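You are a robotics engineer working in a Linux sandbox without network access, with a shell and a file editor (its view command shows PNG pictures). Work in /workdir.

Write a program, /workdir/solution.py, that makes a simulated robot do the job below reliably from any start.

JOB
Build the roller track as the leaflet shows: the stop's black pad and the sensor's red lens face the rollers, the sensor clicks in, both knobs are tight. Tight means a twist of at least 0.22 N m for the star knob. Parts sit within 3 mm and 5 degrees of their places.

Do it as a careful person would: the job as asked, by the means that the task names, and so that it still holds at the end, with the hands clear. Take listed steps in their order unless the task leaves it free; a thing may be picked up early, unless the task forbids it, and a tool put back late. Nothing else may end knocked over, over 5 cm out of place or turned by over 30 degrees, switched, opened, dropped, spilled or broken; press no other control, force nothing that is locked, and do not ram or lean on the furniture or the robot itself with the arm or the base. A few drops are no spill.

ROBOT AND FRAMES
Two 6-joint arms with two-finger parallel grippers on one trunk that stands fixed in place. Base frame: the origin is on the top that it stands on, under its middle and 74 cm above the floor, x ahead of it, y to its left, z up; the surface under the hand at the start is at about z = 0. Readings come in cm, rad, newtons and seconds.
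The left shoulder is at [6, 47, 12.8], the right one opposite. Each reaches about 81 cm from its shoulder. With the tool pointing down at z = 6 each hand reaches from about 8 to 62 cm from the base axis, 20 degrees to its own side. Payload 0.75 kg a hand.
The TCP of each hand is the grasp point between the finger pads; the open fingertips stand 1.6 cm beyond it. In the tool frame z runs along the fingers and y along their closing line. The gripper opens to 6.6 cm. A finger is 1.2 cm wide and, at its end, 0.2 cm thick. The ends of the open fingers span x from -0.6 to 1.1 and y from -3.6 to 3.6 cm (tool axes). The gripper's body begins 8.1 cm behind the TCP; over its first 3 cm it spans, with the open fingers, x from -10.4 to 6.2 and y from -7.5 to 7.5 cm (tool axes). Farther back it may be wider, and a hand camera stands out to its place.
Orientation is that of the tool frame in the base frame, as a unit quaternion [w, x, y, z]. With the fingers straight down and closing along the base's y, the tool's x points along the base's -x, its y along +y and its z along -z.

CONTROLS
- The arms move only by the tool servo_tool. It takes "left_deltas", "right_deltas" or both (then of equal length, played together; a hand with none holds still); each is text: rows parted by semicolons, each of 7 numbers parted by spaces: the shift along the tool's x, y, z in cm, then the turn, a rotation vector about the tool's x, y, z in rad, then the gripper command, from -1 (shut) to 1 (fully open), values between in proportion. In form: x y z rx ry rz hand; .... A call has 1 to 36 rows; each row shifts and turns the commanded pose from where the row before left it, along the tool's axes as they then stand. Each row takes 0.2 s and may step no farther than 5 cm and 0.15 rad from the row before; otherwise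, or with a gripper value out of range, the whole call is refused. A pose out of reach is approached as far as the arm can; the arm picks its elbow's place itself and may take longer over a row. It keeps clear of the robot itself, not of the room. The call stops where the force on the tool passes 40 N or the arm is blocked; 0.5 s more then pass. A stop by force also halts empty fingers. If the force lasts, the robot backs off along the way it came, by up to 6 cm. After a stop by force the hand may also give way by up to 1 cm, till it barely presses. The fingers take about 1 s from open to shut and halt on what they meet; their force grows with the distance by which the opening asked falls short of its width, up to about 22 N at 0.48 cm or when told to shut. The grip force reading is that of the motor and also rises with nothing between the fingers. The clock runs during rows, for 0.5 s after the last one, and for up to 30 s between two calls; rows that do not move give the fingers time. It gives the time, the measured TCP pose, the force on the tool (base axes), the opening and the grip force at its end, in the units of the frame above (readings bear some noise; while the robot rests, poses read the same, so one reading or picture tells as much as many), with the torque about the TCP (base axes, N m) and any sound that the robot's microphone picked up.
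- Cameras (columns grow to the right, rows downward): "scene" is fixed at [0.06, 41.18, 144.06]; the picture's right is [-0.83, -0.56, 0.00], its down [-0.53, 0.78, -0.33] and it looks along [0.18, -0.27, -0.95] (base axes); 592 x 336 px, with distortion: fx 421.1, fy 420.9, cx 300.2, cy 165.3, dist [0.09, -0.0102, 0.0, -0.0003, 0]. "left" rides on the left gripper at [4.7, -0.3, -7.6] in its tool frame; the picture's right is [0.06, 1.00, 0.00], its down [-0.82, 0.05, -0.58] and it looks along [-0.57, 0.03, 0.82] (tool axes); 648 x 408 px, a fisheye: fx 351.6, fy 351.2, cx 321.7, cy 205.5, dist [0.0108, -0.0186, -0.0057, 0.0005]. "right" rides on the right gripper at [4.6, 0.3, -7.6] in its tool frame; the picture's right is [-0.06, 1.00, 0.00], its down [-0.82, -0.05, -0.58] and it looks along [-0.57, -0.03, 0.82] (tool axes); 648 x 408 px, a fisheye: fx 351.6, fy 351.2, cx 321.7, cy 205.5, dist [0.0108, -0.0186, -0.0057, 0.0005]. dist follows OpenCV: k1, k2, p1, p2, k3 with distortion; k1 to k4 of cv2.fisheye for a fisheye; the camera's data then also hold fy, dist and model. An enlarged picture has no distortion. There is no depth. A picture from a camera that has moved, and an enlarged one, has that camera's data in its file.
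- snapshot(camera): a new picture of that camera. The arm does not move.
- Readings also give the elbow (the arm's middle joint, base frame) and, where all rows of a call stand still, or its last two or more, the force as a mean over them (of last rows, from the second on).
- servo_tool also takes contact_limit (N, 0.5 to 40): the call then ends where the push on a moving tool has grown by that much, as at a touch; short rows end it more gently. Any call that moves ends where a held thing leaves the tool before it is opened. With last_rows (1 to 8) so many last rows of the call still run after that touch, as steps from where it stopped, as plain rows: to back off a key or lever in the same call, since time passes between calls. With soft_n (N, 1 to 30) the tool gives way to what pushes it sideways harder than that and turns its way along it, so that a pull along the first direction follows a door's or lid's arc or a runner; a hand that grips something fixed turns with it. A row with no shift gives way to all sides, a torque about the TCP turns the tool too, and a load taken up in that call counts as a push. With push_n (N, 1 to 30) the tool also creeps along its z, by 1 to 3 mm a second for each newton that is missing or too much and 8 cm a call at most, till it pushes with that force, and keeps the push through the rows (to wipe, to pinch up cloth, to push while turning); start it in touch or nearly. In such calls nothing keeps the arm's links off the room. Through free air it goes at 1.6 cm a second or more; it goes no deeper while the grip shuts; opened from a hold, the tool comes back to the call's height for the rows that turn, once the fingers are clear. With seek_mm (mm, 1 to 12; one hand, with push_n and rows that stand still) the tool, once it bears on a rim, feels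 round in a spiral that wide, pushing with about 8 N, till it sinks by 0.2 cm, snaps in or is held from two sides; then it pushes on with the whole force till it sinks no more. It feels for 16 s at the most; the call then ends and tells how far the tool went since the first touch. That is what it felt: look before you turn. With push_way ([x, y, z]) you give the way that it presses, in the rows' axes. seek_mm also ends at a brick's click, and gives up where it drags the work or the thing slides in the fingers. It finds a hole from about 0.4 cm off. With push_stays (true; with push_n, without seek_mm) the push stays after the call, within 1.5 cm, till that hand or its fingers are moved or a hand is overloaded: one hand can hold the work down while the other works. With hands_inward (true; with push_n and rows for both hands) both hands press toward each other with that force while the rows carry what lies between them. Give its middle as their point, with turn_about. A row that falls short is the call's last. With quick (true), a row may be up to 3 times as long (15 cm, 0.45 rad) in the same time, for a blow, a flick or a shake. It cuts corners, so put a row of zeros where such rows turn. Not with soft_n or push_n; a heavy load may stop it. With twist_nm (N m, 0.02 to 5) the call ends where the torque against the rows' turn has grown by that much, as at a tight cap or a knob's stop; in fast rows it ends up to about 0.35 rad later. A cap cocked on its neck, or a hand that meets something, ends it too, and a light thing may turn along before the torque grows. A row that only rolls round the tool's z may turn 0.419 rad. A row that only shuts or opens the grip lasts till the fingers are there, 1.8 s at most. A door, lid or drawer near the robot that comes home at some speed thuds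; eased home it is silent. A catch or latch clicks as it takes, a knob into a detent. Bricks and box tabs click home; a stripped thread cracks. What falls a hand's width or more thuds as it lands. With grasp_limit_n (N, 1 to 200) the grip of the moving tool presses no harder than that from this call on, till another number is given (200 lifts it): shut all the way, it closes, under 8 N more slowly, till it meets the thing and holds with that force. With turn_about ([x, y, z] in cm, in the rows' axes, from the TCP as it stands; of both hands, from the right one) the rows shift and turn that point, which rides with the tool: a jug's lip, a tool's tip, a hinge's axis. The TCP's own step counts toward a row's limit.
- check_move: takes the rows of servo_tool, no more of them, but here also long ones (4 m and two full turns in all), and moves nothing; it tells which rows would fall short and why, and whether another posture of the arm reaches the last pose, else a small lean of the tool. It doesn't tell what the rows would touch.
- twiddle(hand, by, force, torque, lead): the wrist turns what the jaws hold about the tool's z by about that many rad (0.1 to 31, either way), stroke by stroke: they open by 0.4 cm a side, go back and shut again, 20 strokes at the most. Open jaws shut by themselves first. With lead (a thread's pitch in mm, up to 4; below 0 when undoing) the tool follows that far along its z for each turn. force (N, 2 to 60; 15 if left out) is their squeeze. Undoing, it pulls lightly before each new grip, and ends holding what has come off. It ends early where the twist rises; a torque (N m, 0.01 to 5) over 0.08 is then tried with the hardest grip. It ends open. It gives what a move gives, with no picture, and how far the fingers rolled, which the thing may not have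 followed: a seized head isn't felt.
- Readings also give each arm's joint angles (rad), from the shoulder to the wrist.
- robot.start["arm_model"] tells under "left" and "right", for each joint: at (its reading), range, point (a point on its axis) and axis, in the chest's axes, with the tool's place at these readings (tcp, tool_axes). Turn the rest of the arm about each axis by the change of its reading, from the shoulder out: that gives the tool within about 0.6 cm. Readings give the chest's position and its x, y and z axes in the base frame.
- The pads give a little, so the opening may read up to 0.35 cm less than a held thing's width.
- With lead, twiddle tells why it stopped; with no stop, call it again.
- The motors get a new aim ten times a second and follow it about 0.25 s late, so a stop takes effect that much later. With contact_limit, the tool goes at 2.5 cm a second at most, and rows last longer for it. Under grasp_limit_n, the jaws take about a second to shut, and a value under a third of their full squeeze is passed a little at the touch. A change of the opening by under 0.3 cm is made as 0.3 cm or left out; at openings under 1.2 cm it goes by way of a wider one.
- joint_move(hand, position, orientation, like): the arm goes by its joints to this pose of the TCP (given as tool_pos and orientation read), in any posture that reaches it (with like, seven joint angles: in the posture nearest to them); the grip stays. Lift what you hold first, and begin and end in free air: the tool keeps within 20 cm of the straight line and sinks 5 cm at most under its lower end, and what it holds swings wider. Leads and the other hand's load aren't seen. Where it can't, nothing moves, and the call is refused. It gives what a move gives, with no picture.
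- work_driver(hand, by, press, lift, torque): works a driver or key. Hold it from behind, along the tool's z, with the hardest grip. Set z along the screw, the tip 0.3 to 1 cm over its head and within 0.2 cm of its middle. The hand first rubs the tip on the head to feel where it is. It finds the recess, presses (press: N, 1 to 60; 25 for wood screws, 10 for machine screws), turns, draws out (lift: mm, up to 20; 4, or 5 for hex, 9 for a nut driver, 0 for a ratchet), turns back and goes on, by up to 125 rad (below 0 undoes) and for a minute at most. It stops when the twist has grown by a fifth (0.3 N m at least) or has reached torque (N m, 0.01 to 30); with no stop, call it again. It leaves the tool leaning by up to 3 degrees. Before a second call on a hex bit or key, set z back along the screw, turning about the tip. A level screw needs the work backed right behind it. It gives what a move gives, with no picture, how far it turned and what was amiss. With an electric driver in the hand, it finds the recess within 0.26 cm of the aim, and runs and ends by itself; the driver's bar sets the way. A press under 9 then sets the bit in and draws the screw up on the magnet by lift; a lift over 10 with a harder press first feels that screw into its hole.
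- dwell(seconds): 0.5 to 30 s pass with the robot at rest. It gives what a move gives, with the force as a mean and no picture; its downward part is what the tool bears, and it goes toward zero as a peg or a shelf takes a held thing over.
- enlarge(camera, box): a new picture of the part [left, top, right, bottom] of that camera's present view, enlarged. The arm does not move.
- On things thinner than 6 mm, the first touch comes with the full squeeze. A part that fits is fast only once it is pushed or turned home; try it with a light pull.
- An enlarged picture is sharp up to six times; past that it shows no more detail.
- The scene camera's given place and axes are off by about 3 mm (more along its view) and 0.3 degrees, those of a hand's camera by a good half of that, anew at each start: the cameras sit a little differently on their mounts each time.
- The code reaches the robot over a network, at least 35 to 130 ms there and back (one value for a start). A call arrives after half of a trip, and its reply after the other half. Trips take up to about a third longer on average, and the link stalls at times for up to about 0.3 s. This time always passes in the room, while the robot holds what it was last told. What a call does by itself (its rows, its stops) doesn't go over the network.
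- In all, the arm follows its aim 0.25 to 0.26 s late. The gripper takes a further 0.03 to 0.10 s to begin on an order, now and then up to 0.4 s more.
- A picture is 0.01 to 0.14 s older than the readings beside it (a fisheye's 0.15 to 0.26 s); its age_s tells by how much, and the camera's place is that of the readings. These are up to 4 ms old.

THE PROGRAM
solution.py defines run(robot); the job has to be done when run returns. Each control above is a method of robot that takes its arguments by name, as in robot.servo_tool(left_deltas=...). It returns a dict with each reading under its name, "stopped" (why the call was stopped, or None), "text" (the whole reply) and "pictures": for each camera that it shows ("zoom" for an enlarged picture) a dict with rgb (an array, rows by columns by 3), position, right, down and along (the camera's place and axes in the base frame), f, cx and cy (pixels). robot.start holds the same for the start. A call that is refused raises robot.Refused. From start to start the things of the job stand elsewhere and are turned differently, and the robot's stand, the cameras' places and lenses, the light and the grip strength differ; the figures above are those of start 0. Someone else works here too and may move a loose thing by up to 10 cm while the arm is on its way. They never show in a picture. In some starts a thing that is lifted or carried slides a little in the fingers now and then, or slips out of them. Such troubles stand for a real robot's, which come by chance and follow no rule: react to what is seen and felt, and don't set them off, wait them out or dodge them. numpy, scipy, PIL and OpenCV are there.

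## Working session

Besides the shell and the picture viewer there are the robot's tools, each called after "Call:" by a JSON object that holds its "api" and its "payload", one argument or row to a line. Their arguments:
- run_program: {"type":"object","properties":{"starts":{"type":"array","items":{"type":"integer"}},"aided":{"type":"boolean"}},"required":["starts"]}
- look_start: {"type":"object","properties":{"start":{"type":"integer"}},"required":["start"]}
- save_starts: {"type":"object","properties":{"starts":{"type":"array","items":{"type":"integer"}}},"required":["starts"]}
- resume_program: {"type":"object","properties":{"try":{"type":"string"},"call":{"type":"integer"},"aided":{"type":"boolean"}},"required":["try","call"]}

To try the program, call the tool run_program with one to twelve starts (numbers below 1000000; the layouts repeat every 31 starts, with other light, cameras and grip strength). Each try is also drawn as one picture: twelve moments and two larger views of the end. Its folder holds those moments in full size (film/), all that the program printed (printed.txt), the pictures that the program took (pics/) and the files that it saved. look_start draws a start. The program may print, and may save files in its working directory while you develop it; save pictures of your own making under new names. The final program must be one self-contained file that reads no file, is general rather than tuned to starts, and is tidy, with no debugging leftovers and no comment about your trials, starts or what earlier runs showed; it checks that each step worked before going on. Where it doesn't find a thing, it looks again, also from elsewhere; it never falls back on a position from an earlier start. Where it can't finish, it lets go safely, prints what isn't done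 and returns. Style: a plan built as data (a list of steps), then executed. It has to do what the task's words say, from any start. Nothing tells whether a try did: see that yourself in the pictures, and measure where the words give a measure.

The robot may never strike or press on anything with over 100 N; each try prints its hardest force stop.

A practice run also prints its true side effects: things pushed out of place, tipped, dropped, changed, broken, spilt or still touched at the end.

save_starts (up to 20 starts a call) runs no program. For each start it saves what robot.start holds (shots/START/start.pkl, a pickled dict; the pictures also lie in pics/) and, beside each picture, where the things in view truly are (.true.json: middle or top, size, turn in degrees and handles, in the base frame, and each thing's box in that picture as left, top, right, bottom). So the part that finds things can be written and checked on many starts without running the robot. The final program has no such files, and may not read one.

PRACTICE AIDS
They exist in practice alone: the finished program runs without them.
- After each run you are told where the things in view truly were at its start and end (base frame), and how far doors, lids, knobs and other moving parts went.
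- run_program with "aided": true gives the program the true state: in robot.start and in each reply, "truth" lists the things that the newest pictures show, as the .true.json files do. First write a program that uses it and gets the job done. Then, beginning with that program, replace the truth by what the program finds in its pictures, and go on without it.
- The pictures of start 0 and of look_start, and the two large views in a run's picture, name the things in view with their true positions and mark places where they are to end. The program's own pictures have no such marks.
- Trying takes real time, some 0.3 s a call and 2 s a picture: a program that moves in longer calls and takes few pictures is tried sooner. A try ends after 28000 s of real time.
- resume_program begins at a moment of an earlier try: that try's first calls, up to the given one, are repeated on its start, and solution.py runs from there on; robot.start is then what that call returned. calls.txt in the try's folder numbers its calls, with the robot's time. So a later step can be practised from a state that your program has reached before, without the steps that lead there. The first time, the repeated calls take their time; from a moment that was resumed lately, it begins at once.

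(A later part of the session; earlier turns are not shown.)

```bash
cd /workdir && cat src/a_geometry.py src/b_parts.py
```

```text
import collections
import contextlib
import functools
import itertools

import cv2
import numpy as np
from scipy.linalg import block_diag
from scipy.spatial import ConvexHull
from scipy.spatial.transform import Rotation

# --------------------------------------------------------------------------------------
# Poses: 4 x 4 matrices, lengths in cm, angles in rad
# --------------------------------------------------------------------------------------

DEG = np.pi / 180
UP = np.array([0.0, 0.0, 1.0])


def pose(position=(0, 0, 0), rotation=None):
    T = np.eye(4)
    T[:3, 3] = position
    if rotation is not None:
        T[:3, :3] = rotation
    return T


def turn(vector):
    return Rotation.from_rotvec(np.array(vector, float)).as_matrix()


def turn_vector(R):
    return Rotation.from_matrix(R[:3, :3]).as_rotvec()


def rot_x(a):
    c, s = np.cos(a), np.sin(a)
    return np.array([[1, 0, 0], [0, c, -s], [0, s, c]])


def rot_y(a):
    c, s = np.cos(a), np.sin(a)
    return np.array([[c, 0, s], [0, 1, 0], [-s, 0, c]])


def rot_z(a):
    c, s = np.cos(a), np.sin(a)
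    return np.array([[c, -s, 0], [s, c, 0], [0, 0, 1]])


def flat(x, y, yaw, z=0.0):
    return pose((x, y, z), rot_z(yaw))


def heading(T):
    return np.arctan2(T[1, 0], T[0, 0])


def inverse(T):
    return pose(-T[:3, :3].T @ T[:3, 3], T[:3, :3].T)


def apply(T, points):
    """The points as moved by a pose, or by each of many."""
    if T.ndim == 3:
        return points @ T[:, :3, :3].transpose(0, 2, 1) + T[:, None, :3, 3]
    return np.asarray(points, float) @ T[:3, :3].T + T[:3, 3]


def nudge(six):
    return pose(six[:3], turn(six[3:]))


def difference(A, B):
    """The shift and turn, in A's axes, that lead from A to B."""
    D = inverse(A) @ B
    return np.r_[D[:3, 3], turn_vector(D)]


def adjoint(T):
    """Carries a small shift and turn from T's axes into those in which T is given."""
    R = T[:3, :3]
    return np.block([[R, np.cross(T[:3, 3], R.T).T], [np.zeros((3, 3)), R]])


def shifted(T, by):
    T = np.array(T)
    T[..., :3, 3] += by
    return T


def raised(T, by):
    return shifted(T, UP * by)


def between(A, B, share):
    return A @ nudge(difference(A, B) * share)


def unit(v):
    return v / (np.linalg.norm(v, axis=-1, keepdims=True) + 1e-12)


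def wrap(angle, period=2 * np.pi):
    return (angle + period / 2) % period - period / 2


# --------------------------------------------------------------------------------------
# Shapes: unions of convex solids, with points sampled along their edges
# --------------------------------------------------------------------------------------

def box(xs, ys, zs):
    return np.array(list(itertools.product(xs, ys, zs)), float)


def prism(profile, ys):
    """An x-z profile drawn out along y."""
    return np.array([(x, y, z) for x, z in profile for y in ys], float)


def lathe(profile, axis=2, at=(0, 0, 0), sides=24):
    """A profile of (place on the axis, radius) turned about a coordinate axis."""
    a = (np.arange(sides) + 0.5) * 2 * np.pi / sides
    rings = [np.c_[r * np.cos(a), r * np.sin(a), np.full(sides, h)] for h, r in profile]
    return np.roll(np.vstack(rings), axis - 2, axis=1) + at


class Solid:
    """A convex solid. Its looks name the colour feature in which it stands out."""

    def __init__(self, points, looks=None, hole=False):
        self.points, self.looks, self.hole = points, looks, hole
        self.hull = ConvexHull(points)
        self.planes = np.unique(self.hull.equations.round(6), axis=0)
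        self.centre, self.half = (points.max(0) + points.min(0)) / 2, np.ptp(points, axis=0) / 2
        self.radius = np.linalg.norm(points - self.centre, axis=1).max()

    def depth(self, points):
        """How far the points lie inside; below zero outside."""
        return -(points @ self.planes[:, :3].T + self.planes[:, 3]).max(axis=1)

    def edges(self):
        hull = self.hull
        for i, (corners, others) in enumerate(zip(hull.simplices, hull.neighbors)):
            for k, j in enumerate(others):
                a, b = hull.equations[i, :3], hull.equations[j, :3]
                if j > i and a @ b < 0.9999:
                    yield self.points[np.delete(corners, k)], a, b

    def blocks(self, points, eye):
        """Which lines of sight from the points to the eye pass through the solid."""
        start = points @ self.planes[:, :3].T + self.planes[:, 3] + 0.015
        slope = (self.planes[:, :3] @ eye + self.planes[:, 3] + 0.015) - start
        cut = -start / np.where(np.abs(slope) < 1e-9, 1e-9, slope)
        enter = np.where(slope < -1e-9, cut, 0).max(axis=1)
        leave = np.where(slope < -1e-9, 1, cut).min(axis=1)
        return np.maximum(enter, 0) < np.minimum(leave, 1)


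class Shape:
    def __init__(self, solids, spacing=0.3, real=None):
        """`real` tells which points lie on true edges, where the shape is a part of something larger."""
        self.solids = [s for s in solids if not s.hole]
        self.corners = np.vstack([s.points for s in self.solids])
        self.centre, self.half = (self.corners.max(0) + self.corners.min(0)) / 2, np.ptp(self.corners, axis=0) / 2
        self.radius = np.linalg.norm(self.corners - self.centre, axis=1).max()
        self.centres, self.radii = np.array([s.centre for s in self.solids]), np.array([s.radius for s in self.solids])
        rows, looks = [], []
        for solid in solids:
            for (p, q), a, b in solid.edges() if solid.looks else ():
                length = np.linalg.norm(q - p)
                if solid.hole and max(a[2], b[2]) < 0.99:
                    continue
                count = max(1, int(length / spacing + 0.37))
                for share in (np.arange(count) + 0.5) / count:
                    rows.append(np.r_[p + share * (q - p), (q - p) / length, a, b,
                                      length / count, solid.hole])
                    looks.append(solid.looks)
        rows, looks = np.array(rows).reshape(-1, 14), np.array(looks)
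        P, A, B, hole = rows[:, :3], rows[:, 6:9], rows[:, 9:12], rows[:, 13] > 0
        keep = real(P) if real else np.ones(len(rows), bool)
        sharp = (A * B).sum(1) < 0.9
        for solid in self.solids:
            for out, inside in ((A, B), (B, A)):
                keep &= hole | ~sharp | (solid.depth(P + 0.02 * (out - inside)) < 0)
            keep &= hole | (solid.depth(P + 0.02 * (A + B)) < 0)
        self.at, self.along, self.a, self.b = P[keep], rows[keep, 3:6], A[keep], B[keep]
        self.length, self.hole, self.sharp, self.looks = rows[keep, 12], hole[keep], sharp[keep], looks[keep]

    def distance(self, points, far):
        """About how far the points lie from the shape, up to `far`."""
        result = np.full(len(points), float(far))
        near = np.flatnonzero((np.abs(points - self.centre) < self.half + far).all(axis=1))
        for solid in self.solids if len(near) else ():
            from_box = np.linalg.norm(np.maximum(np.abs(points[near] - solid.centre) - solid.half, 0), axis=1)
            close = from_box < np.maximum(result[near], 1e-6)
            index, from_box = near[close], np.where(from_box[close] > 0, from_box[close], -far)
            result[index] = np.minimum(result[index], np.maximum(from_box, -solid.depth(points[index])))
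        return result

    def blocks(self, points, eye, looks=None):
        """Which points the shape, or its solids with these looks, hides from the eye."""
        covered = np.zeros(len(points), bool)
        offsets = self.centres - eye
        along = offsets @ unit(points - eye).T
        near = (offsets ** 2).sum(1)[:, None] - along ** 2 < self.radii[:, None] ** 2
        near &= along - self.radii[:, None] < np.linalg.norm(points - eye, axis=1)
        for k in np.flatnonzero(near.any(axis=1)):
            if looks in (None, self.solids[k].looks):
                index = np.flatnonzero(near[k] & ~covered)
                covered[index] = self.solids[k].blocks(points[index], eye)
        return covered


def spread_out(points, count):
    """So many of the points, as far from each other as may be."""
    chosen, apart = [], np.linalg.norm(points - points.mean(0), axis=1)
    for _ in range(count):
        chosen.append(points[apart.argmax()])
        apart = np.minimum(apart, np.linalg.norm(points - chosen[-1], axis=1))
    return np.array(chosen)


def hidden(points, eye, bodies):
    """Which points are hidden from the eye by the bodies: shapes with their poses."""
    covered = np.zeros(len(points), bool)
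    for shape, place in bodies:
        back, index = inverse(place), np.flatnonzero(~covered)
        covered[index] = shape.blocks(apply(back, points[index]), apply(back, eye))
    return covered


def distance(points, bodies, far=7.0):
    """How far the points lie from the nearest of the bodies."""
    rows = points.reshape(-1, 3)
    return np.min([shape.distance(apply(inverse(T), rows), far) for shape, T in bodies], axis=0).reshape(points.shape[:-1])

# --------------------------------------------------------------------------------------
# The parts of the kit, the bench and the gripper
# --------------------------------------------------------------------------------------

HALF_TURN = flat(0, 0, np.pi)
TIP = 1.58          # from the TCP to the fingertips
PAD_X = 0.3         # the middle of the pads, along the tool's x
WIDE = 6.6          # the opening of the open gripper
SIDE_Y, SIDE_TOP = 11.39, 4.1
SLOTS = 4.6 * (np.arange(6) - 2.5)
CRADLE_BEDS = [pose((x, 0, 2.2)) for x in (-5.6, 0, 5.6)]


class Kind:
    """What is known of a sort of thing.

    `tint` is its first solid's colour against the bench's, as logarithms: red over green, blue
    over green, and green. `rests` are the ways it can lie on the bench, and `yaws` the headings,
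    in degrees, at which it is looked for. `twins` are turns that leave it the same, `mix_ups`
    turns after which it only looks much the same.
    """

    def __init__(self, name, solids, tint=None, rests=(pose(),), yaws=range(0, 180, 3), twins=(pose(),), mix_ups=(),
                 grasps=(), **sampling):
        self.name, self.shape, self.tint = name, Shape(solids, **sampling), tint
        self.rests, self.yaws, self.twins, self.mix_ups, self.grasps = rests, yaws, twins, list(mix_ups), list(grasps)
        self.steady = len(rests)
        self.skin = spread_out(self.shape.at, int(30 + 6 * min(self.shape.radius, 15)))
        self.axis = self.shape.centre + np.outer((-1, 1), self.shape.half * ((0, 0, 1) if name == "star knob" else (0, 1, 0)))
        half = solids[0].half * np.where(solids[0].half > 0.7 * solids[0].half.max(), 0.7, 0.4)
        self.core = solids[0].centre + np.vstack([box(*[(-h, h) for h in half * share]) for share in (0.2, 0.6, 1)])


class Grasp:
    """A pose of the tool in a thing's axes, with the width between the fingers."""

    def __init__(self, place, width, cost):
        self.pose, self.width, self.cost = place, width, cost


def grasps(point, closing, approach, pitches, width, beyond, cost=0.0, pad=PAD_X):
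    """Grasps over a point, both ways round, with the fingertips `beyond` it."""
    for pitch, sign in itertools.product(pitches, (1, -1)):
        y, z = sign * np.array(closing, float), turn(np.multiply(closing, pitch * DEG)) @ approach
        R = np.c_[np.cross(y, z), y, z]
        yield Grasp(pose(point - R @ (pad, 0, TIP - beyond), R), width, cost)


def comb(ends, ys, foot, top, slots, looks):
    """A wall with chamfered slots, each given by its middle, half width and floor."""
    solids, start, lead = [], ends[0], 0
    for middle, half, floor in slots + [(ends[1], 0, None)]:
        end, trail = middle - half, 0.17 if floor else 0
        solids.append(Solid(prism([(start, foot), (end, foot), (end, top - trail), (end - trail, top),
                                   (start + lead, top), (start, top - lead)], ys), looks))
        if floor:
            solids.append(Solid(box((end, middle + half), ys, (foot, floor)), looks))
        start, lead = middle + half, trail
    return solids


def frame_kind():
    """Its origin lies between the studs; x runs to the stop's slot, y to the socket's side."""
    solids = [Solid(box((s * 9.55, s * 13.46), (-10.39, 10.39), (0.3, 1.24)), "top") for s in (1, -1)]
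    solids.append(Solid(box((12.16, 15.24), (12.95, 15.24), (0.12, 3.38)), "dark"))
    slots = [(x, 0.46, 3.0) for x in SLOTS] + [(16.3, 0.77, 2.6)]
    for y in (SIDE_Y, -SIDE_Y):
        solids += comb((-13.98, 18.48), (y - 1, y + 1), 0.1, SIDE_TOP, slots, "top")
        solids.append(Solid(lathe([(SIDE_TOP, 0.39), (6.12, 0.39), (6.42, 0.31)], 2, (0, y, 0), 16), "any"))
        for x in (-9.2, 9.2):
            solids.append(Solid(lathe([(SIDE_TOP, 0.3), (5.03, 0.3), (5.31, 0.18)], 2, (x, y, 0), 16), "any"))
    return Kind("frame", solids, (0.25, 0, 0.5), mix_ups=[HALF_TURN])


def cradle_kind():
    solids = [Solid(box((-8.2, 8.2), (-12.2, 12.2), (0, 0.5)), "wood")]
    for y in (11.4, -11.4):
        solids += comb((-8.2, 8.2), (y - 0.8, y + 0.8), 0.5, 2.6, [(x, 0.55, 1.8) for x in (-5.6, 0, 5.6)], "wood")
    return Kind("cradle", solids, (0.44, -0.29, -0.2), twins=[pose(), HALF_TURN])


def roller_kind(name, tint):
    solids = [Solid(lathe([(-10.32, 0.95), (-10.05, 1.15), (10.05, 1.15), (10.32, 0.95)], 1, sides=32), "any"),
              Solid(lathe([(-11.8, 0.4), (11.8, 0.4)], 1, sides=16), "any")]
    spins = np.arange(-60, 61, 10) * DEG
    holds = [g for a in spins[3:-3] for g in grasps((0, 0, 0), rot_y(a)[:, 0], -rot_y(a)[:, 2], range(-30, 31, 10), 2.3, 0.8)]
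    twins = [T @ pose(rotation=rot_y(a)) for T in (pose(), HALF_TURN) for a in spins]
    return Kind(name, solids, tint, [pose((0, 0, 1.15))], twins=twins, grasps=holds)


def stop_kind():
    """Its pad is on the side of -x."""
    solids = [Solid(box((-0.69, 0.69), (-12.4, 12.4), (1.15, 5)), "red"),
              Solid(box((-0.69, 0.69), (-10.32, 10.32), (0, 1.15)), "red"),
              Solid(box((-1, -0.69), (-9, 9), (3.2, 4.7)), "dark")]
    holds = grasps((-0.15, 0, 4.0), (1, 0, 0), -UP, range(-40, 41, 10), 1.7, 0.7)
    return Kind("end stop", solids, (1.05, -0.06, -0.6), mix_ups=[HALF_TURN], grasps=holds)


def sensor_kind():
    """Its lens looks along -y, its cable stub along +y."""
    solids = [Solid(box((-1.09, 1.09), (-0.68, 0.68), (0, 4.2)), "blue"),
              Solid(lathe([(0.68, 0.4), (1.32, 0.4)], 1, (0, 0, 3.27), 16), "any")]
    lying = pose((0, 2.1, 0.68), rot_x(np.pi / 2))
    holds = list(grasps((0, 0, 3.3), (1, 0, 0), -UP, (-20, -10, 0, 10, 20), 2.2, 0.5))
    holds += grasps((0, 0.15, 3.0), (1, 0, 0), -UP, (-42, -48), 2.2, 0.3)
    holds += grasps((0, 0.1, 2.2), (1, 0, 0), -UP, (-70, -90, -110), 2.2, 0.45)
    return Kind("sensor", solids, (-0.22, 0.52, -0.25), [lying, pose()], range(0, 180, 15),
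                mix_ups=[pose((0, 0, 4.2), rot_y(np.pi))], grasps=holds, spacing=0.12)


def guide_kind():
    solids = [Solid(box((-12.8, 12.8), (-1, 1), (0, 1.57)), "yellow")]
    for x, r in ((-9.2, 0.365), (0, 0.465), (9.2, 0.365)):
        solids.append(Solid(lathe([(0, r), (1.57, r)], 2, (x, 0, 0), 16), "top", hole=True))
    holds = [g for x in (0, -4.6, 4.6) for g in grasps((x, 0, 0.9), (0, 1, 0), -UP, range(-40, 41, 10), 2.0, 0.55, abs(x) / 2)]
    return Kind("guide rail", solids, (0.36, -0.95, 0.4), twins=[pose(), HALF_TURN], grasps=holds)


def knob_kind():
    solids = [Solid(lathe([(1.1, 1.55), (2.5, 1.55)]), "black"), Solid(lathe([(0, 1.0), (1.1, 1.0)]), "black")]
    sixths = [rot_z(k * np.pi / 3) for k in range(6)]
    solids += [Solid(lathe([(1.1, 0.64), (2.5, 0.64)], 2, 1.15 * R[:, 0], 16), "black") for R in sixths]
    holds = [g for R in sixths[:3] for g in grasps((0, 0, 1.8), R[:, 1], -UP, (0,), 3.25, 0.7, pad=0)]
    holds += [g for R in sixths[:3] for g in grasps((0, 0, 1.8), R[:, 1], -UP, (-45, -30, -15, 15, 30, 45), 3.25, 0.6)]
    twins = [flat(0, 0, k * np.pi / 6) for k in range(12)]
    return Kind("star knob", solids, (0.25, 0, -0.65), yaws=range(0, 60, 20), twins=twins,
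                mix_ups=[flat(0, 0, 20 * DEG), flat(0, 0, -20 * DEG)], grasps=holds, spacing=0.15)


def leaflet_kind():
    """The sheet on its stand, which leans back along +x."""
    solids = [Solid(prism([(-9.6, 0.3), (-9.4, 0.2), (5.55, 26.4), (5.35, 26.5)], (-21, 21)), "paper")]
    for k in range(1, 9):
        solids.append(Solid(prism([(-9.2 + 1.66 * k, 0), (-9.2 + 1.66 * k, 2.9 * k), (9.6, 0)], (-19, 19))))
    return Kind("leaflet", solids, yaws=range(-16, 17, 2), spacing=1.0)


def bench_kind():
    """The corner between the pegboard ahead and the wall on the right."""
    solids = [Solid(box((-60, 0), (0, 45), (-0.01, 0)), "bench"),
              Solid(box((0.4, 3), (0, 140), (0, 60))), Solid(box((-130, 3), (-7, -4), (0, 100)))]
    return Kind("bench", solids, yaws=range(-8, 9), spacing=1.5, real=lambda points: np.abs(points[:, :2]).min(axis=1) < 0.01)


FRAME, CRADLE, LEAFLET, BENCH = frame_kind(), cradle_kind(), leaflet_kind(), bench_kind()
STEEL, BRAKE = roller_kind("steel roller", (0.25, 0, 0.3)), roller_kind("brake roller", (0.26, 0, -0.75))
ROLLERS = (STEEL, BRAKE)
STOP, SENSOR, GUIDE, KNOB = stop_kind(), sensor_kind(), guide_kind(), knob_kind()


def finger_shape(sign):
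    """A finger, its pad in the plane y = 0, on the side of y that `sign` gives."""
    blade = [(0.91, 0, TIP), (0.91, 0.17, TIP), (-0.07, 0, 1.54), (-0.07, 0.16, 1.54),
             (-3.2, 0.86, -7), (2.59, 3.94, -7), (2.59, 0.96, -7), (-3.2, 2.5, -7)]
    root = np.vstack([lathe([(0.35, 1.15), (5.5, 1.15)], 1, (1.6, 0, -5.1), 12), box((-2.5, 2.5), (0.55, 5.5), (-6, -8))])
    return Shape([Solid(np.multiply(blade, (1, sign, 1)), "dark"), Solid(root * (1, sign, 1))])


FINGERS = {sign: finger_shape(sign) for sign in (-1, 1)}
HAND = Shape([Solid(box((-4, 6.2), (-7.5, 7.5), (-13, -8.1))), Solid(box((-10.4, -4), (-3.2, 3.2), (-14, -8.1))),
              Solid(box((-5, 5), (-4.5, 4.5), (-24, -13)))])
LINK = Shape([Solid(box((-4.5, 4.5), (-4.5, 4.5), (-3, 35)))])
TRUNK = Shape([Solid(lathe([(0, 5.5), (5, 5.5)], sides=12)), Solid(lathe([(0, 4.8), (8, 4.8), (13, 3)], sides=12)),
               Solid(np.vstack([lathe([(z, 2.3)], 2, (x, 0, 0), 12) for x, z in ((0, 11), (-17, 62))])),
               Solid(box((-19, -6), (-6, 6), (62, 77)))]
              + [Solid(lathe([(0, r), (h, r)], 2, (6, y, 0), 16)) for y in (47, -47) for r, h in ((11, 3), (9.7, 18))])
TOP = Shape([Solid(box((-100, 200), (-200, 200), (-10, 0)))])
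BENCH_FRONT = Shape([Solid(box((-20, 5), (-200, 200), (0, 5)))])       # nothing is set down there
MOUNTS = {"left": pose((4.69, -0.29, -7.69), turn(np.array([-28.06, -26.41, 83.63]) * DEG)),
          "right": pose((4.61, 0.29, -7.54), turn(np.array([-26.88, -28.48, 90.22]) * DEG))}


def fingers(gap):
    return [(shape, pose((0, sign * gap / 2, 0))) for sign, shape in FINGERS.items()]


def hand_balls(gap):
    """Balls that cover the hand: their middles in the tool's axes, and their radii."""
    blade = FINGERS[1].solids[0].points
    tips, roots = blade[[0, 1, 2, 3]], blade[[6, 5, 4, 7]]
    finger = np.vstack([tips + share * (roots - tips) for share in (0, 0.05, 0.1, 0.16, 0.23, 0.3, 0.4, 0.5, 0.65, 0.8)])
    finger = np.vstack([finger, (finger[1::4] + finger[3::4]) / 2, box((0.5, 2.7), (1, 3, 5), (-4.2,))]) + (0, gap / 2, 0)
    body = np.vstack([box(np.linspace(-3, 5.2, 5), np.linspace(-6.5, 6.5, 7), (-9,)), box((-5, -7, -9.4), (-2.2, 0, 2.2), (-9,)),
                      box((-9.4,), (-2.2, 2.2), (-13,)), box((-3, 5.2), (-6.5, 6.5), (-12,)), box((5, 7.5), (-1.5, 1.5), (-8,))])
    balls = [(finger, 0), (finger * (1, -1, 1), 0), (body, 1.1), (box((0,), (0,), (-16, -20, -24)), 5.5)]
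    return np.vstack([p for p, _ in balls]), np.concatenate([np.full(len(p), r) for p, r in balls])
```

```bash
cd /workdir && cat src/c_vision.py src/d_belief.py
```

```text
# --------------------------------------------------------------------------------------
# Pictures, and fitting shapes to the edges in them
# --------------------------------------------------------------------------------------

# The mix of red, green and blue in which a surface is brighter than what is around it.
FEATURES = {"top": (1.0, 0, 0), "wood": (1.0, 0, -0.7), "yellow": (0.5, 0.5, -1.0),
            "red": (1.0, -1.0, 0), "blue": (-0.5, -1.0, 1.5), "dark": (-0.3, -0.7, 0), "black": (0.6, -1.4, 0),
            "paper": (0.5, 0.3, 0.2), "bench": (-1.5, 1.5, 0), "any": (0, 0, 0)}


class View:
    """A picture with the camera that took it, which must not have moved since."""

    def __init__(self, picture, camera):
        self.camera, self.rgb = camera, np.asarray(picture["rgb"])[..., :3]
        self.focus = np.array([picture["f"], picture.get("fy", picture["f"])])
        self.centre = np.array([picture["cx"], picture["cy"]], float)
        self.fisheye = picture.get("model") == "fisheye"
        self.dist = list(picture.get("dist", np.zeros(5)))
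        self.size = np.array(self.rgb.shape[1::-1])
        self.image = cv2.GaussianBlur(self.rgb.astype(np.float32), (0, 0), 0.7)

    def pixels(self, X):
        """Where points given in the camera's axes show in the picture."""
        k = self.dist
        if self.fisheye:
            r = np.hypot(X[..., 0], X[..., 1]) + 1e-9
            t = np.minimum(np.arctan2(r, X[..., 2]), 1.2)
            t2 = t * t
            u = X[..., :2] * (t * (1 + t2 * (k[0] + t2 * (k[1] + t2 * (k[2] + t2 * k[3])))) / r)[..., None]
        else:
            u = X[..., :2] / np.maximum(X[..., 2:], 1e-3)
            r2 = np.minimum((u * u).sum(-1, keepdims=True), 3.0)
            u = u * (1 + r2 * (k[0] + r2 * k[1]))
        return u * self.focus + self.centre

    def inside(self, pixels, margin=3):
        return ((pixels > margin) & (pixels < self.size - 1 - margin)).all(axis=-1)

    def project(self, points):
        """Where points in the room show in the picture."""
        return self.pixels(apply(inverse(self.camera.pose), points))

    def shows(self, points, margin=3):
        return (apply(inverse(self.camera.pose), points)[:, 2] > 1) & self.inside(self.project(points), margin)

    def slopes(self, blur):
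        """How the colours change along the columns and the rows, per width of the blur."""
        soft = cv2.GaussianBlur(self.image, (0, 0), 0.55 * blur)
        return [cv2.Sobel(soft, cv2.CV_32F, *d, borderType=cv2.BORDER_REPLICATE) * (blur / 8) for d in ((1, 0), (0, 1))]

    def colours(self, pixels):
        shape = pixels.shape[:-1]
        grid = pixels.astype(np.float32).reshape(shape[0], -1, 2)
        found = cv2.remap(self.image, grid[..., 0], grid[..., 1], cv2.INTER_LINEAR, borderMode=cv2.BORDER_REPLICATE)
        return found.reshape(shape + (3,))


class Edges:
    """The edge points of a shape that show in a view, and the way across each of them."""

    def __init__(self, view, shape, in_camera, blockers, up, cropped=True):
        eye = inverse(in_camera)[:3, 3]
        sight = unit(eye - shape.at)
        see_a, see_b = (shape.a * sight).sum(1), (shape.b * sight).sum(1)
        rank_a = np.where(see_a > 0.08, shape.a @ up, -9)
        rank_b = np.where(see_b > 0.08, shape.b @ up, -9)
        outline = (see_a > 0) != (see_b > 0)
        first = np.where(outline, see_a > 0, rank_a > rank_b)[:, None]
        face, other = np.where(first, shape.a, shape.b), np.where(first, shape.b, shape.a)
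        level = face @ up > 0.9
        keep = outline | (shape.sharp & level & (np.minimum(see_a, see_b) > 0))
        keep &= (shape.looks != "top") | level
        for looks in ("dark", "black"):
            dark = np.flatnonzero(keep & (shape.looks == looks))
            behind = shape.at[dark] + 0.03 * unit(shape.a + shape.b)[dark] - 6 * sight[dark]
            keep[dark] = outline[dark] & ~shape.blocks(behind, eye, looks)
        X = apply(in_camera, shape.at)
        keep &= (X[:, 2] > 0.3 * np.linalg.norm(X, axis=1)) & (view.inside(view.pixels(X)) | (not cropped))
        index = np.flatnonzero(keep)
        index = index[~shape.blocks(shape.at[index], eye)]
        index = index[~hidden(X[index], np.zeros(3), blockers)]
        looks = np.where(~outline & np.isin(shape.looks, ("yellow", "red", "blue")), "any", shape.looks)
        self.view, self.at, self.looks = view, shape.at[index], looks[index]
        X, R = X[index], in_camera[:3, :3]
        self.pixels = view.pixels(X)
        step = view.pixels(X + 0.01 * shape.along[index] @ R.T) - self.pixels
        self.across = unit(step[:, ::-1] * [1, -1])
        inward = np.where(shape.sharp[index, None], np.cross(face[index], shape.along[index]), -face[index])
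        inward *= np.where(shape.sharp[index], -np.sign((inward * other[index]).sum(1)), 1)[:, None]
        side = ((view.pixels(X + 0.01 * inward @ R.T) - self.pixels) * self.across).sum(1)
        self.across *= (np.sign(side) * np.where(shape.hole[index], -1, 1))[:, None]
        self.share = np.minimum(np.linalg.norm(step, axis=1) * 100 * shape.length[index] / 5, 1.5)
        self.play = np.hypot(1.2, 0.025 * view.focus[0] / np.linalg.norm(X, axis=1))      # pixels that it may be off
        self.mix = np.array([FEATURES[name] for name in self.looks]).reshape(-1, 3)

    def __len__(self):
        return len(self.at)

    def contrast(self, change):
        """How well changes of colour across the edges suit their looks."""
        signed = (change * self.mix[:, None]).sum(-1)
        return np.where((self.looks == "any")[:, None], np.linalg.norm(change, axis=-1) * 0.6, signed)

    def search(self, reach):
        """For each point the nearest clear edge: how far across it lies, and its strength."""
        steps = np.arange(-reach - 2, reach + 2.1, 0.5)
        line = self.view.colours(self.pixels[:, None] + steps[:, None] * self.across[:, None])
        strength = self.contrast((line[:, 4:] - line[:, :-4]) / 2)
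        middle, places = strength[:, 1:-1], steps[3:-3]
        peak = (middle >= strength[:, :-2]) & (middle > strength[:, 2:]) & (middle > 2.5)
        merit = np.where(peak, np.sqrt(np.abs(middle)) * np.exp(-0.5 * (places / reach) ** 2), 0)
        best, each = merit.argmax(1), np.arange(len(self))
        a, b, c = (strength[each, best + k] for k in range(3))
        offset = places[best] + 0.25 * (a - c) / np.minimum(a - 2 * b + c, -1e-6)
        found = merit[each, best] > 0
        return np.where(found, offset, 0), np.where(found, b, 0)


class Fit:
    """Brings the bodies' edges onto those in a view, by moving the bodies and the camera.

    A body is a shape with its pose in the room. The covariance is that of the camera's pose and
    of each body's, all in their own axes. `others` stand still and `riders` move with the camera;
    both only hide what lies behind them.
    """

    def __init__(self, view, camera, bodies, covariance, others=(), riders=()):
        self.view, self.others, self.riders = view, list(others), list(riders)
        self.shapes = [shape for shape, _ in bodies]
        self.start = [camera] + [place for _, place in bodies]
        sizes, ways = np.linalg.eigh(covariance)
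        self.root = (ways * np.sqrt(np.abs(sizes)))[:, sizes > 1e-10]
        self.x = np.zeros(self.root.shape[1])
        self.information = np.eye(len(self.x))

    @property
    def poses(self):
        """The camera's pose, then the bodies'."""
        steps = (self.root @ self.x).reshape(-1, 6)
        return [T @ nudge(step) for T, step in zip(self.start, steps)]

    def edges(self):
        """Yields each body's edges, and how their pixels move with the unknowns."""
        camera, *places = self.poses
        seen = [(shape, inverse(camera) @ T) for shape, T in list(zip(self.shapes, places)) + self.others] + self.riders
        for k, (shape, T) in enumerate(seen[:len(places)]):
            edges = Edges(self.view, shape, T, seen[:k] + seen[k + 1:], places[k][2, :3])
            if len(edges):
                X = apply(T, edges.at)
                slope = np.stack([(self.view.pixels(X + d) - edges.pixels) * 1e3 for d in np.eye(3) * 1e-3], -1)
                own = slope @ T[:3, :3]
                J = np.dstack([own, np.cross(edges.at[:, None], own)]) @ self.root[6 * k + 6:6 * k + 12]
                yield k, edges, J - np.dstack([slope, np.cross(X[:, None], slope)]) @ self.root[:6]

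    def refine(self, reaches):
        for reach in reaches:
            rows = [(np.einsum("ni,nij->nj", e.across, J), *e.search(reach), e.share) for _, e, J in self.edges()]
            if not rows:
                break
            J, offset, strength, share = map(np.concatenate, zip(*rows))
            base = 0.5 * share * np.minimum(strength / 10, 1)
            step = np.zeros(len(self.x))
            for width in np.geomspace(reach, max(0.8, reach / 5), 5):
                weight = base / (1 + ((offset - J @ step) / width) ** 2) ** 2
                self.information = (J.T * weight) @ J + np.eye(len(step))
                step = np.linalg.solve(self.information, J.T @ (weight * offset) - self.x)
            self.x = self.x + step
        return self.rate()

    def rate(self):
        """Notes for each body how much edge should show, and what share of it does."""
        self.shown, met = np.full(len(self.shapes), 1e-6), np.zeros(len(self.shapes))
        for k, edges, _ in self.edges():
            offset, strength = edges.search(3)
            self.shown[k] += edges.share.sum()
            met[k] += edges.share @ (np.minimum(strength / 5, 1) * np.exp(-0.5 * (offset / edges.play) ** 2))
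        self.match = met / self.shown
        self.score = met.sum() - 0.4 * self.shown.sum() - 0.5 * self.x @ self.x
        return self

    def guesses(self, count):
        """The most promising values of the unknowns, from a grid over their main effects."""
        view, parts = self.view, [(e, J) for _, e, J in self.edges()]
        if not parts:
            return []
        pixels, across, mix, share = (np.concatenate([getattr(e, n) for e, _ in parts])
                                      for n in ("pixels", "across", "mix", "share"))
        J = np.concatenate([J for _, J in parts])
        pick = np.searchsorted(np.cumsum(share), (np.arange(160) + 0.5) / 160 * share.sum())
        pixels, across, mix, J = pixels[pick], across[pick], mix[pick], J[pick]
        _, sizes, ways = np.linalg.svd(J.reshape(-1, J.shape[2]) / np.sqrt(len(J)), full_matrices=False)
        sizes, ways, pitch = sizes[:4], ways[:4], 2.5
        while np.prod(2 * (3 * sizes // pitch) + 1) > 30000:
            pitch *= 1.1
        axes = [np.arange(-n, n + 1) * pitch / (s + 1e-9) for s in sizes for n in [3 * s // pitch]]
        grid = np.stack(np.meshgrid(*axes), -1).reshape(-1, len(sizes))
        grid = grid[(grid ** 2).sum(1) < 13] @ ways
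        slopes = view.slopes(pitch)
        merit = -0.5 * (grid ** 2).sum(1)
        for p, n, m, j in zip(pixels, across, mix, J):
            at = p + grid @ j.T
            col, row = np.clip(at + 0.5, 0, view.size - 1).astype(int).T
            value = edge_strength([s[row, col] for s in slopes], n, m)
            merit += np.where(view.inside(at), np.clip(value / 25, -0.3, 1), 0.15)
        best = []
        while len(best) < count and merit.max() > -np.inf:
            best.append(grid[merit.argmax()])
            merit[np.linalg.norm((grid - best[-1]) @ ways.T * sizes, axis=1) < 2.2 * pitch] = -np.inf
        return [self.x + step for step in best if np.linalg.norm(step @ ways.T * sizes) > 2]

    def solve(self, count=3):
        tries = []
        for x in [self.x] + self.guesses(count):
            self.x = x
            tries.append((self.refine((7, 5, 3)).score, self.x))
        self.x = max(tries, key=lambda t: t[0])[1]
        return self.refine((4, 2.5, 2.5))


def edge_strength(slopes, across, mix):
    """How clearly the slopes of colour show an edge with that way across it and that mix."""
    change, aside = (slopes[0] * a + slopes[1] * b for a, b in (across, (across[1], -across[0])))
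    if np.any(mix):
        return change @ mix - 0.7 * np.abs(aside @ mix)
    return 0.4 * (np.linalg.norm(change, axis=-1) - np.linalg.norm(aside, axis=-1))


def likeness(colours, bench, tint):
    """How well colours suit a tint, from 0 to 1."""
    ratio = np.log((colours + 10) / (bench + 10))
    hue = np.hypot(ratio[..., 0] - ratio[..., 1] - tint[0], ratio[..., 2] - ratio[..., 1] - tint[1])
    return np.exp(-0.5 * (hue / (0.05 + 0.35 * np.hypot(*tint[:2]))) ** 2 - 0.5 * ((ratio[..., 1] - tint[2]) / 0.45) ** 2)


class Sweep:
    """Searches a stretch of the bench, in one view, for the edges and the colour of a kind."""

    def __init__(self, view, low, high, blockers):
        self.view, self.in_room, self.eye, self.blockers = view, inverse(view.camera.pose), view.camera.pose[:3, 3], blockers
        self.low, self.high = np.array(low, float), np.array(high, float)
        self.middle = np.r_[(self.low + self.high) / 2, 0]

    def layer(self, height, pitch, pad):
        """The pixels of a level grid, and which of them are in view."""
        xs, ys = (np.arange(a - pad * pitch, b + (pad + 0.5) * pitch, pitch) for a, b in zip(self.low, self.high))
        points = np.stack(np.meshgrid(xs, ys, [height], indexing="ij"), -1)[:, :, 0]
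        X = apply(self.in_room, points)
        pixels, coarse = self.view.pixels(X).astype(np.float32), points[1::3, 1::3]
        covered = hidden(coarse.reshape(-1, 3), self.eye, self.blockers).reshape(coarse.shape[:2])
        covered = cv2.resize(covered.astype(np.uint8), (len(ys), len(xs)), interpolation=cv2.INTER_NEAREST)
        return pixels, self.view.inside(pixels) & (X[..., 2] > 1) & (covered == 0)

    def samples(self, kind, placing):
        """The points by which a placing is rated, with what is looked for there and its weight."""
        edges = Edges(self.view, kind.shape, self.in_room @ shifted(placing, self.middle), [], placing[2, :3], cropped=False)
        pick = np.searchsorted(np.cumsum(edges.share), (np.arange(80) + 0.5) / 80 * edges.share.sum()) if len(edges) else []
        points = apply(placing, edges.at)
        x, y = (((self.view.pixels(apply(self.in_room, points + self.middle + d)) - edges.pixels) * edges.across).sum(1)
                for d in np.eye(3)[:2] * 0.01)
        for k in pick:
            yield points[k], (edges.looks[k], round(np.arctan2(y[k], x[k]) * 8 / np.pi) % 16 * np.pi / 8), 0.65 / 80
        for point in apply(placing, kind.core) if kind.tint else ():
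            yield point, None, 0.35 / len(kind.core)

    def best(self, kind, placings, count):
        """The best poses, each with its merit, from shifting the placings over the stretch."""
        pitch = 0.3 if kind.shape.radius < 5 else 0.5
        pad = int((np.linalg.norm(kind.shape.at, axis=1).max() + 3) / pitch)
        slopes = self.view.slopes(max(1.0, pitch * self.view.focus[0] / np.linalg.norm(self.middle - self.eye)))
        layer = functools.cache(lambda height: self.layer(height, pitch, pad))
        pixels, shown = layer(0)
        if shown.sum() < 100:
            return []
        bench = np.median(self.view.colours(pixels)[shown], axis=0)

        @functools.cache
        def texture(height):
            pixels = layer(height)[0]
            return [cv2.remap(s, pixels, None, cv2.INTER_LINEAR) for s in slopes], np.gradient(pixels, axis=(0, 1))

        @functools.cache
        def rating(height, sought):
            pixels, shown = layer(height)
            if sought is None:
                value = likeness(self.view.colours(pixels), bench, kind.tint)
            else:
                (looks, way), (local, (by_x, by_y)) = sought, texture(height)
                along = unit(float(np.sin(way)) * by_x - float(np.cos(way)) * by_y)
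                value = edge_strength(local, (along[..., 1:], -along[..., :1]), np.float32(FEATURES[looks]))
                value = np.maximum(value / (np.abs(value) + 4), -0.2)
            return (100 * np.where(shown, value, 0.15)).astype(np.int8)

        rows, cols = np.subtract(shown.shape, 2 * pad)
        top, choice = np.full((rows, cols), -1, np.float32), np.zeros((rows, cols), int)
        for k, placing in enumerate(placings):
            total = np.zeros_like(top)
            for (x, y, z), sought, weight in self.samples(kind, placing):
                i, j = pad + round(x / pitch), pad + round(y / pitch)
                total += rating(round(z / 0.6) * 0.6, sought)[i:i + rows, j:j + cols] * np.float32(weight / 100)
            choice[total > top], top = k, np.maximum(top, total)
        found = []
        for _ in range(count):
            i, j = np.unravel_index(top.argmax(), top.shape)
            found.append((top[i, j], shifted(placings[choice[i, j]], np.r_[self.low + pitch * np.array([i, j]), 0])))
            cv2.circle(top, (int(j), int(i)), int((2 + kind.shape.radius / 4) / pitch), -1.0, -1)
        return found


# --------------------------------------------------------------------------------------
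# What is believed about where things are, and how surely
# --------------------------------------------------------------------------------------

class Setback(Exception):
    """Something did not go as planned; the step may be tried again."""


class Belief:
    """A Kalman filter over the errors of the arms, the cameras and the things, six numbers each."""

    def __init__(self):
        self.covariance, self.entries = np.zeros((0, 0)), []

    def add(self, owner, name, spread=np.zeros(6)):
        """Takes on the owner's attribute of that name: a pose, or six plain numbers."""
        span = slice(len(self.covariance), len(self.covariance) + 6)
        self.covariance = block_diag(self.covariance, np.diag(np.square(spread)))
        self.entries.append((owner, name))
        return span

    def rows(self, span):
        return np.eye(len(self.covariance))[span]

    def fade(self, span, keep, added):
        self.covariance[span] *= keep
        self.covariance[:, span] *= keep
        self.covariance[span, span] += added

    def absorb(self, fit, slopes):
        gain = self.covariance @ slopes.T @ (fit.root / (fit.root ** 2).sum(0))
        self.covariance -= gain @ (np.eye(len(fit.x)) - np.linalg.inv(fit.information)) @ gain.T
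        for (owner, name), step in zip(self.entries, (gain @ fit.x).reshape(-1, 6)):
            value = getattr(owner, name)
            if value is not None:
                setattr(owner, name, value @ nudge(step) if value.ndim == 2 else value + step)

    def save(self):
        return self.covariance.copy(), [getattr(*entry) for entry in self.entries]

    def restore(self, saved):
        self.covariance = saved[0].copy()
        for entry, value in zip(self.entries, saved[1]):
            setattr(*entry, value)


class Thing:
    """A thing with its pose: in the room, or on a base (a hand or another thing) that carries it."""

    def __init__(self, belief, kind):
        self.belief, self.kind, self.base, self.local = belief, kind, None, None
        self.span = belief.add(self, "local")
        self.last = None                        # where it was when it got lost
        self.fitted, self.tries = False, 0
        self.failed = []                        # the arms and grasps that did not get hold of it
        self.turned, self.arm = 0.0, None       # how far a knob is screwed on, and by which arm

    @property
    def found(self):
        return self.local is not None and (self.base is None or self.base.found)

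    @property
    def pose(self):
        return self.base.pose @ self.local if self.base else self.local

    @property
    def body(self):
        return self.kind.shape, self.pose

    @property
    def centre(self):
        return apply(self.pose, self.kind.shape.centre)

    def slopes(self):
        """How the error of its pose depends on the belief's unknowns."""
        own = self.belief.rows(self.span)
        return own + adjoint(inverse(self.local)) @ self.base.slopes() if self.base else own

    def put(self, place, spread, base=None):
        """Takes the thing to be at a new place, which is given in the base's axes."""
        self.base, self.local = base, place
        self.belief.fade(self.span, 0, 0)
        self.loosen(spread)

    def loosen(self, spread):
        """Adds doubt: shifts along the base's axes and turns about them."""
        ways = np.kron(np.eye(2), self.local[:3, :3].T) * spread
        if self.kind in ROLLERS:
            ways[4] = 0
        self.belief.fade(self.span, 1, ways @ ways.T)

    def turn(self, mix_up):
        """Takes the thing to lie the other way round."""
        self.local, covariance, carry = self.local @ mix_up, self.belief.covariance, adjoint(inverse(mix_up))
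        covariance[self.span] = carry @ covariance[self.span]
        covariance[:, self.span] = covariance[:, self.span] @ carry.T

    def level(self, rest):
        """Its pose, if it lay exactly as the resting pose has it, shifted and turned about the vertical."""
        stand = self.local @ inverse(rest)
        return flat(*stand[:2, 3], heading(stand)) @ rest

    def lose(self):
        self.base = self.local = None


def on_bench(shift, degrees):
    """The doubt about a thing that lies flat."""
    return np.array([shift, shift, 0.01, 0.001, 0.001, degrees * DEG])


class Camera(Thing):
    """The scene camera, or the one on an arm; that one learns how it sits from the fingers in its picture."""

    def __init__(self, belief, name, picture, arm=None):
        super().__init__(belief, None)
        self.name, self.lens = name, View(picture, self)
        if arm:
            spread = block_diag(np.diag(np.r_[np.full(3, 0.15), np.full(3, 0.003)] ** 2), np.zeros((12, 12)))
            fit = Fit(self.lens, MOUNTS[name], fingers(arm.gap), spread).solve()
            self.put(fit.poses[0], np.r_[0.03, 0.02, 0.04, np.full(3, 0.1 * DEG)], arm)
            belief.fade(self.span, 1, fit.root[:6] @ np.linalg.solve(fit.information, fit.root[:6].T))
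        else:
            axes = Rotation.from_matrix(np.array([picture["right"], picture["down"], picture["along"]]).T).as_matrix()
            self.put(pose(picture["position"], axes), np.r_[0.4, 0.4, 0.7, np.full(3, 0.35 * DEG)])

    @property
    def riders(self):
        return [(shape, inverse(self.local) @ T) for shape, T in fingers(self.base.gap)] if self.base else []
```

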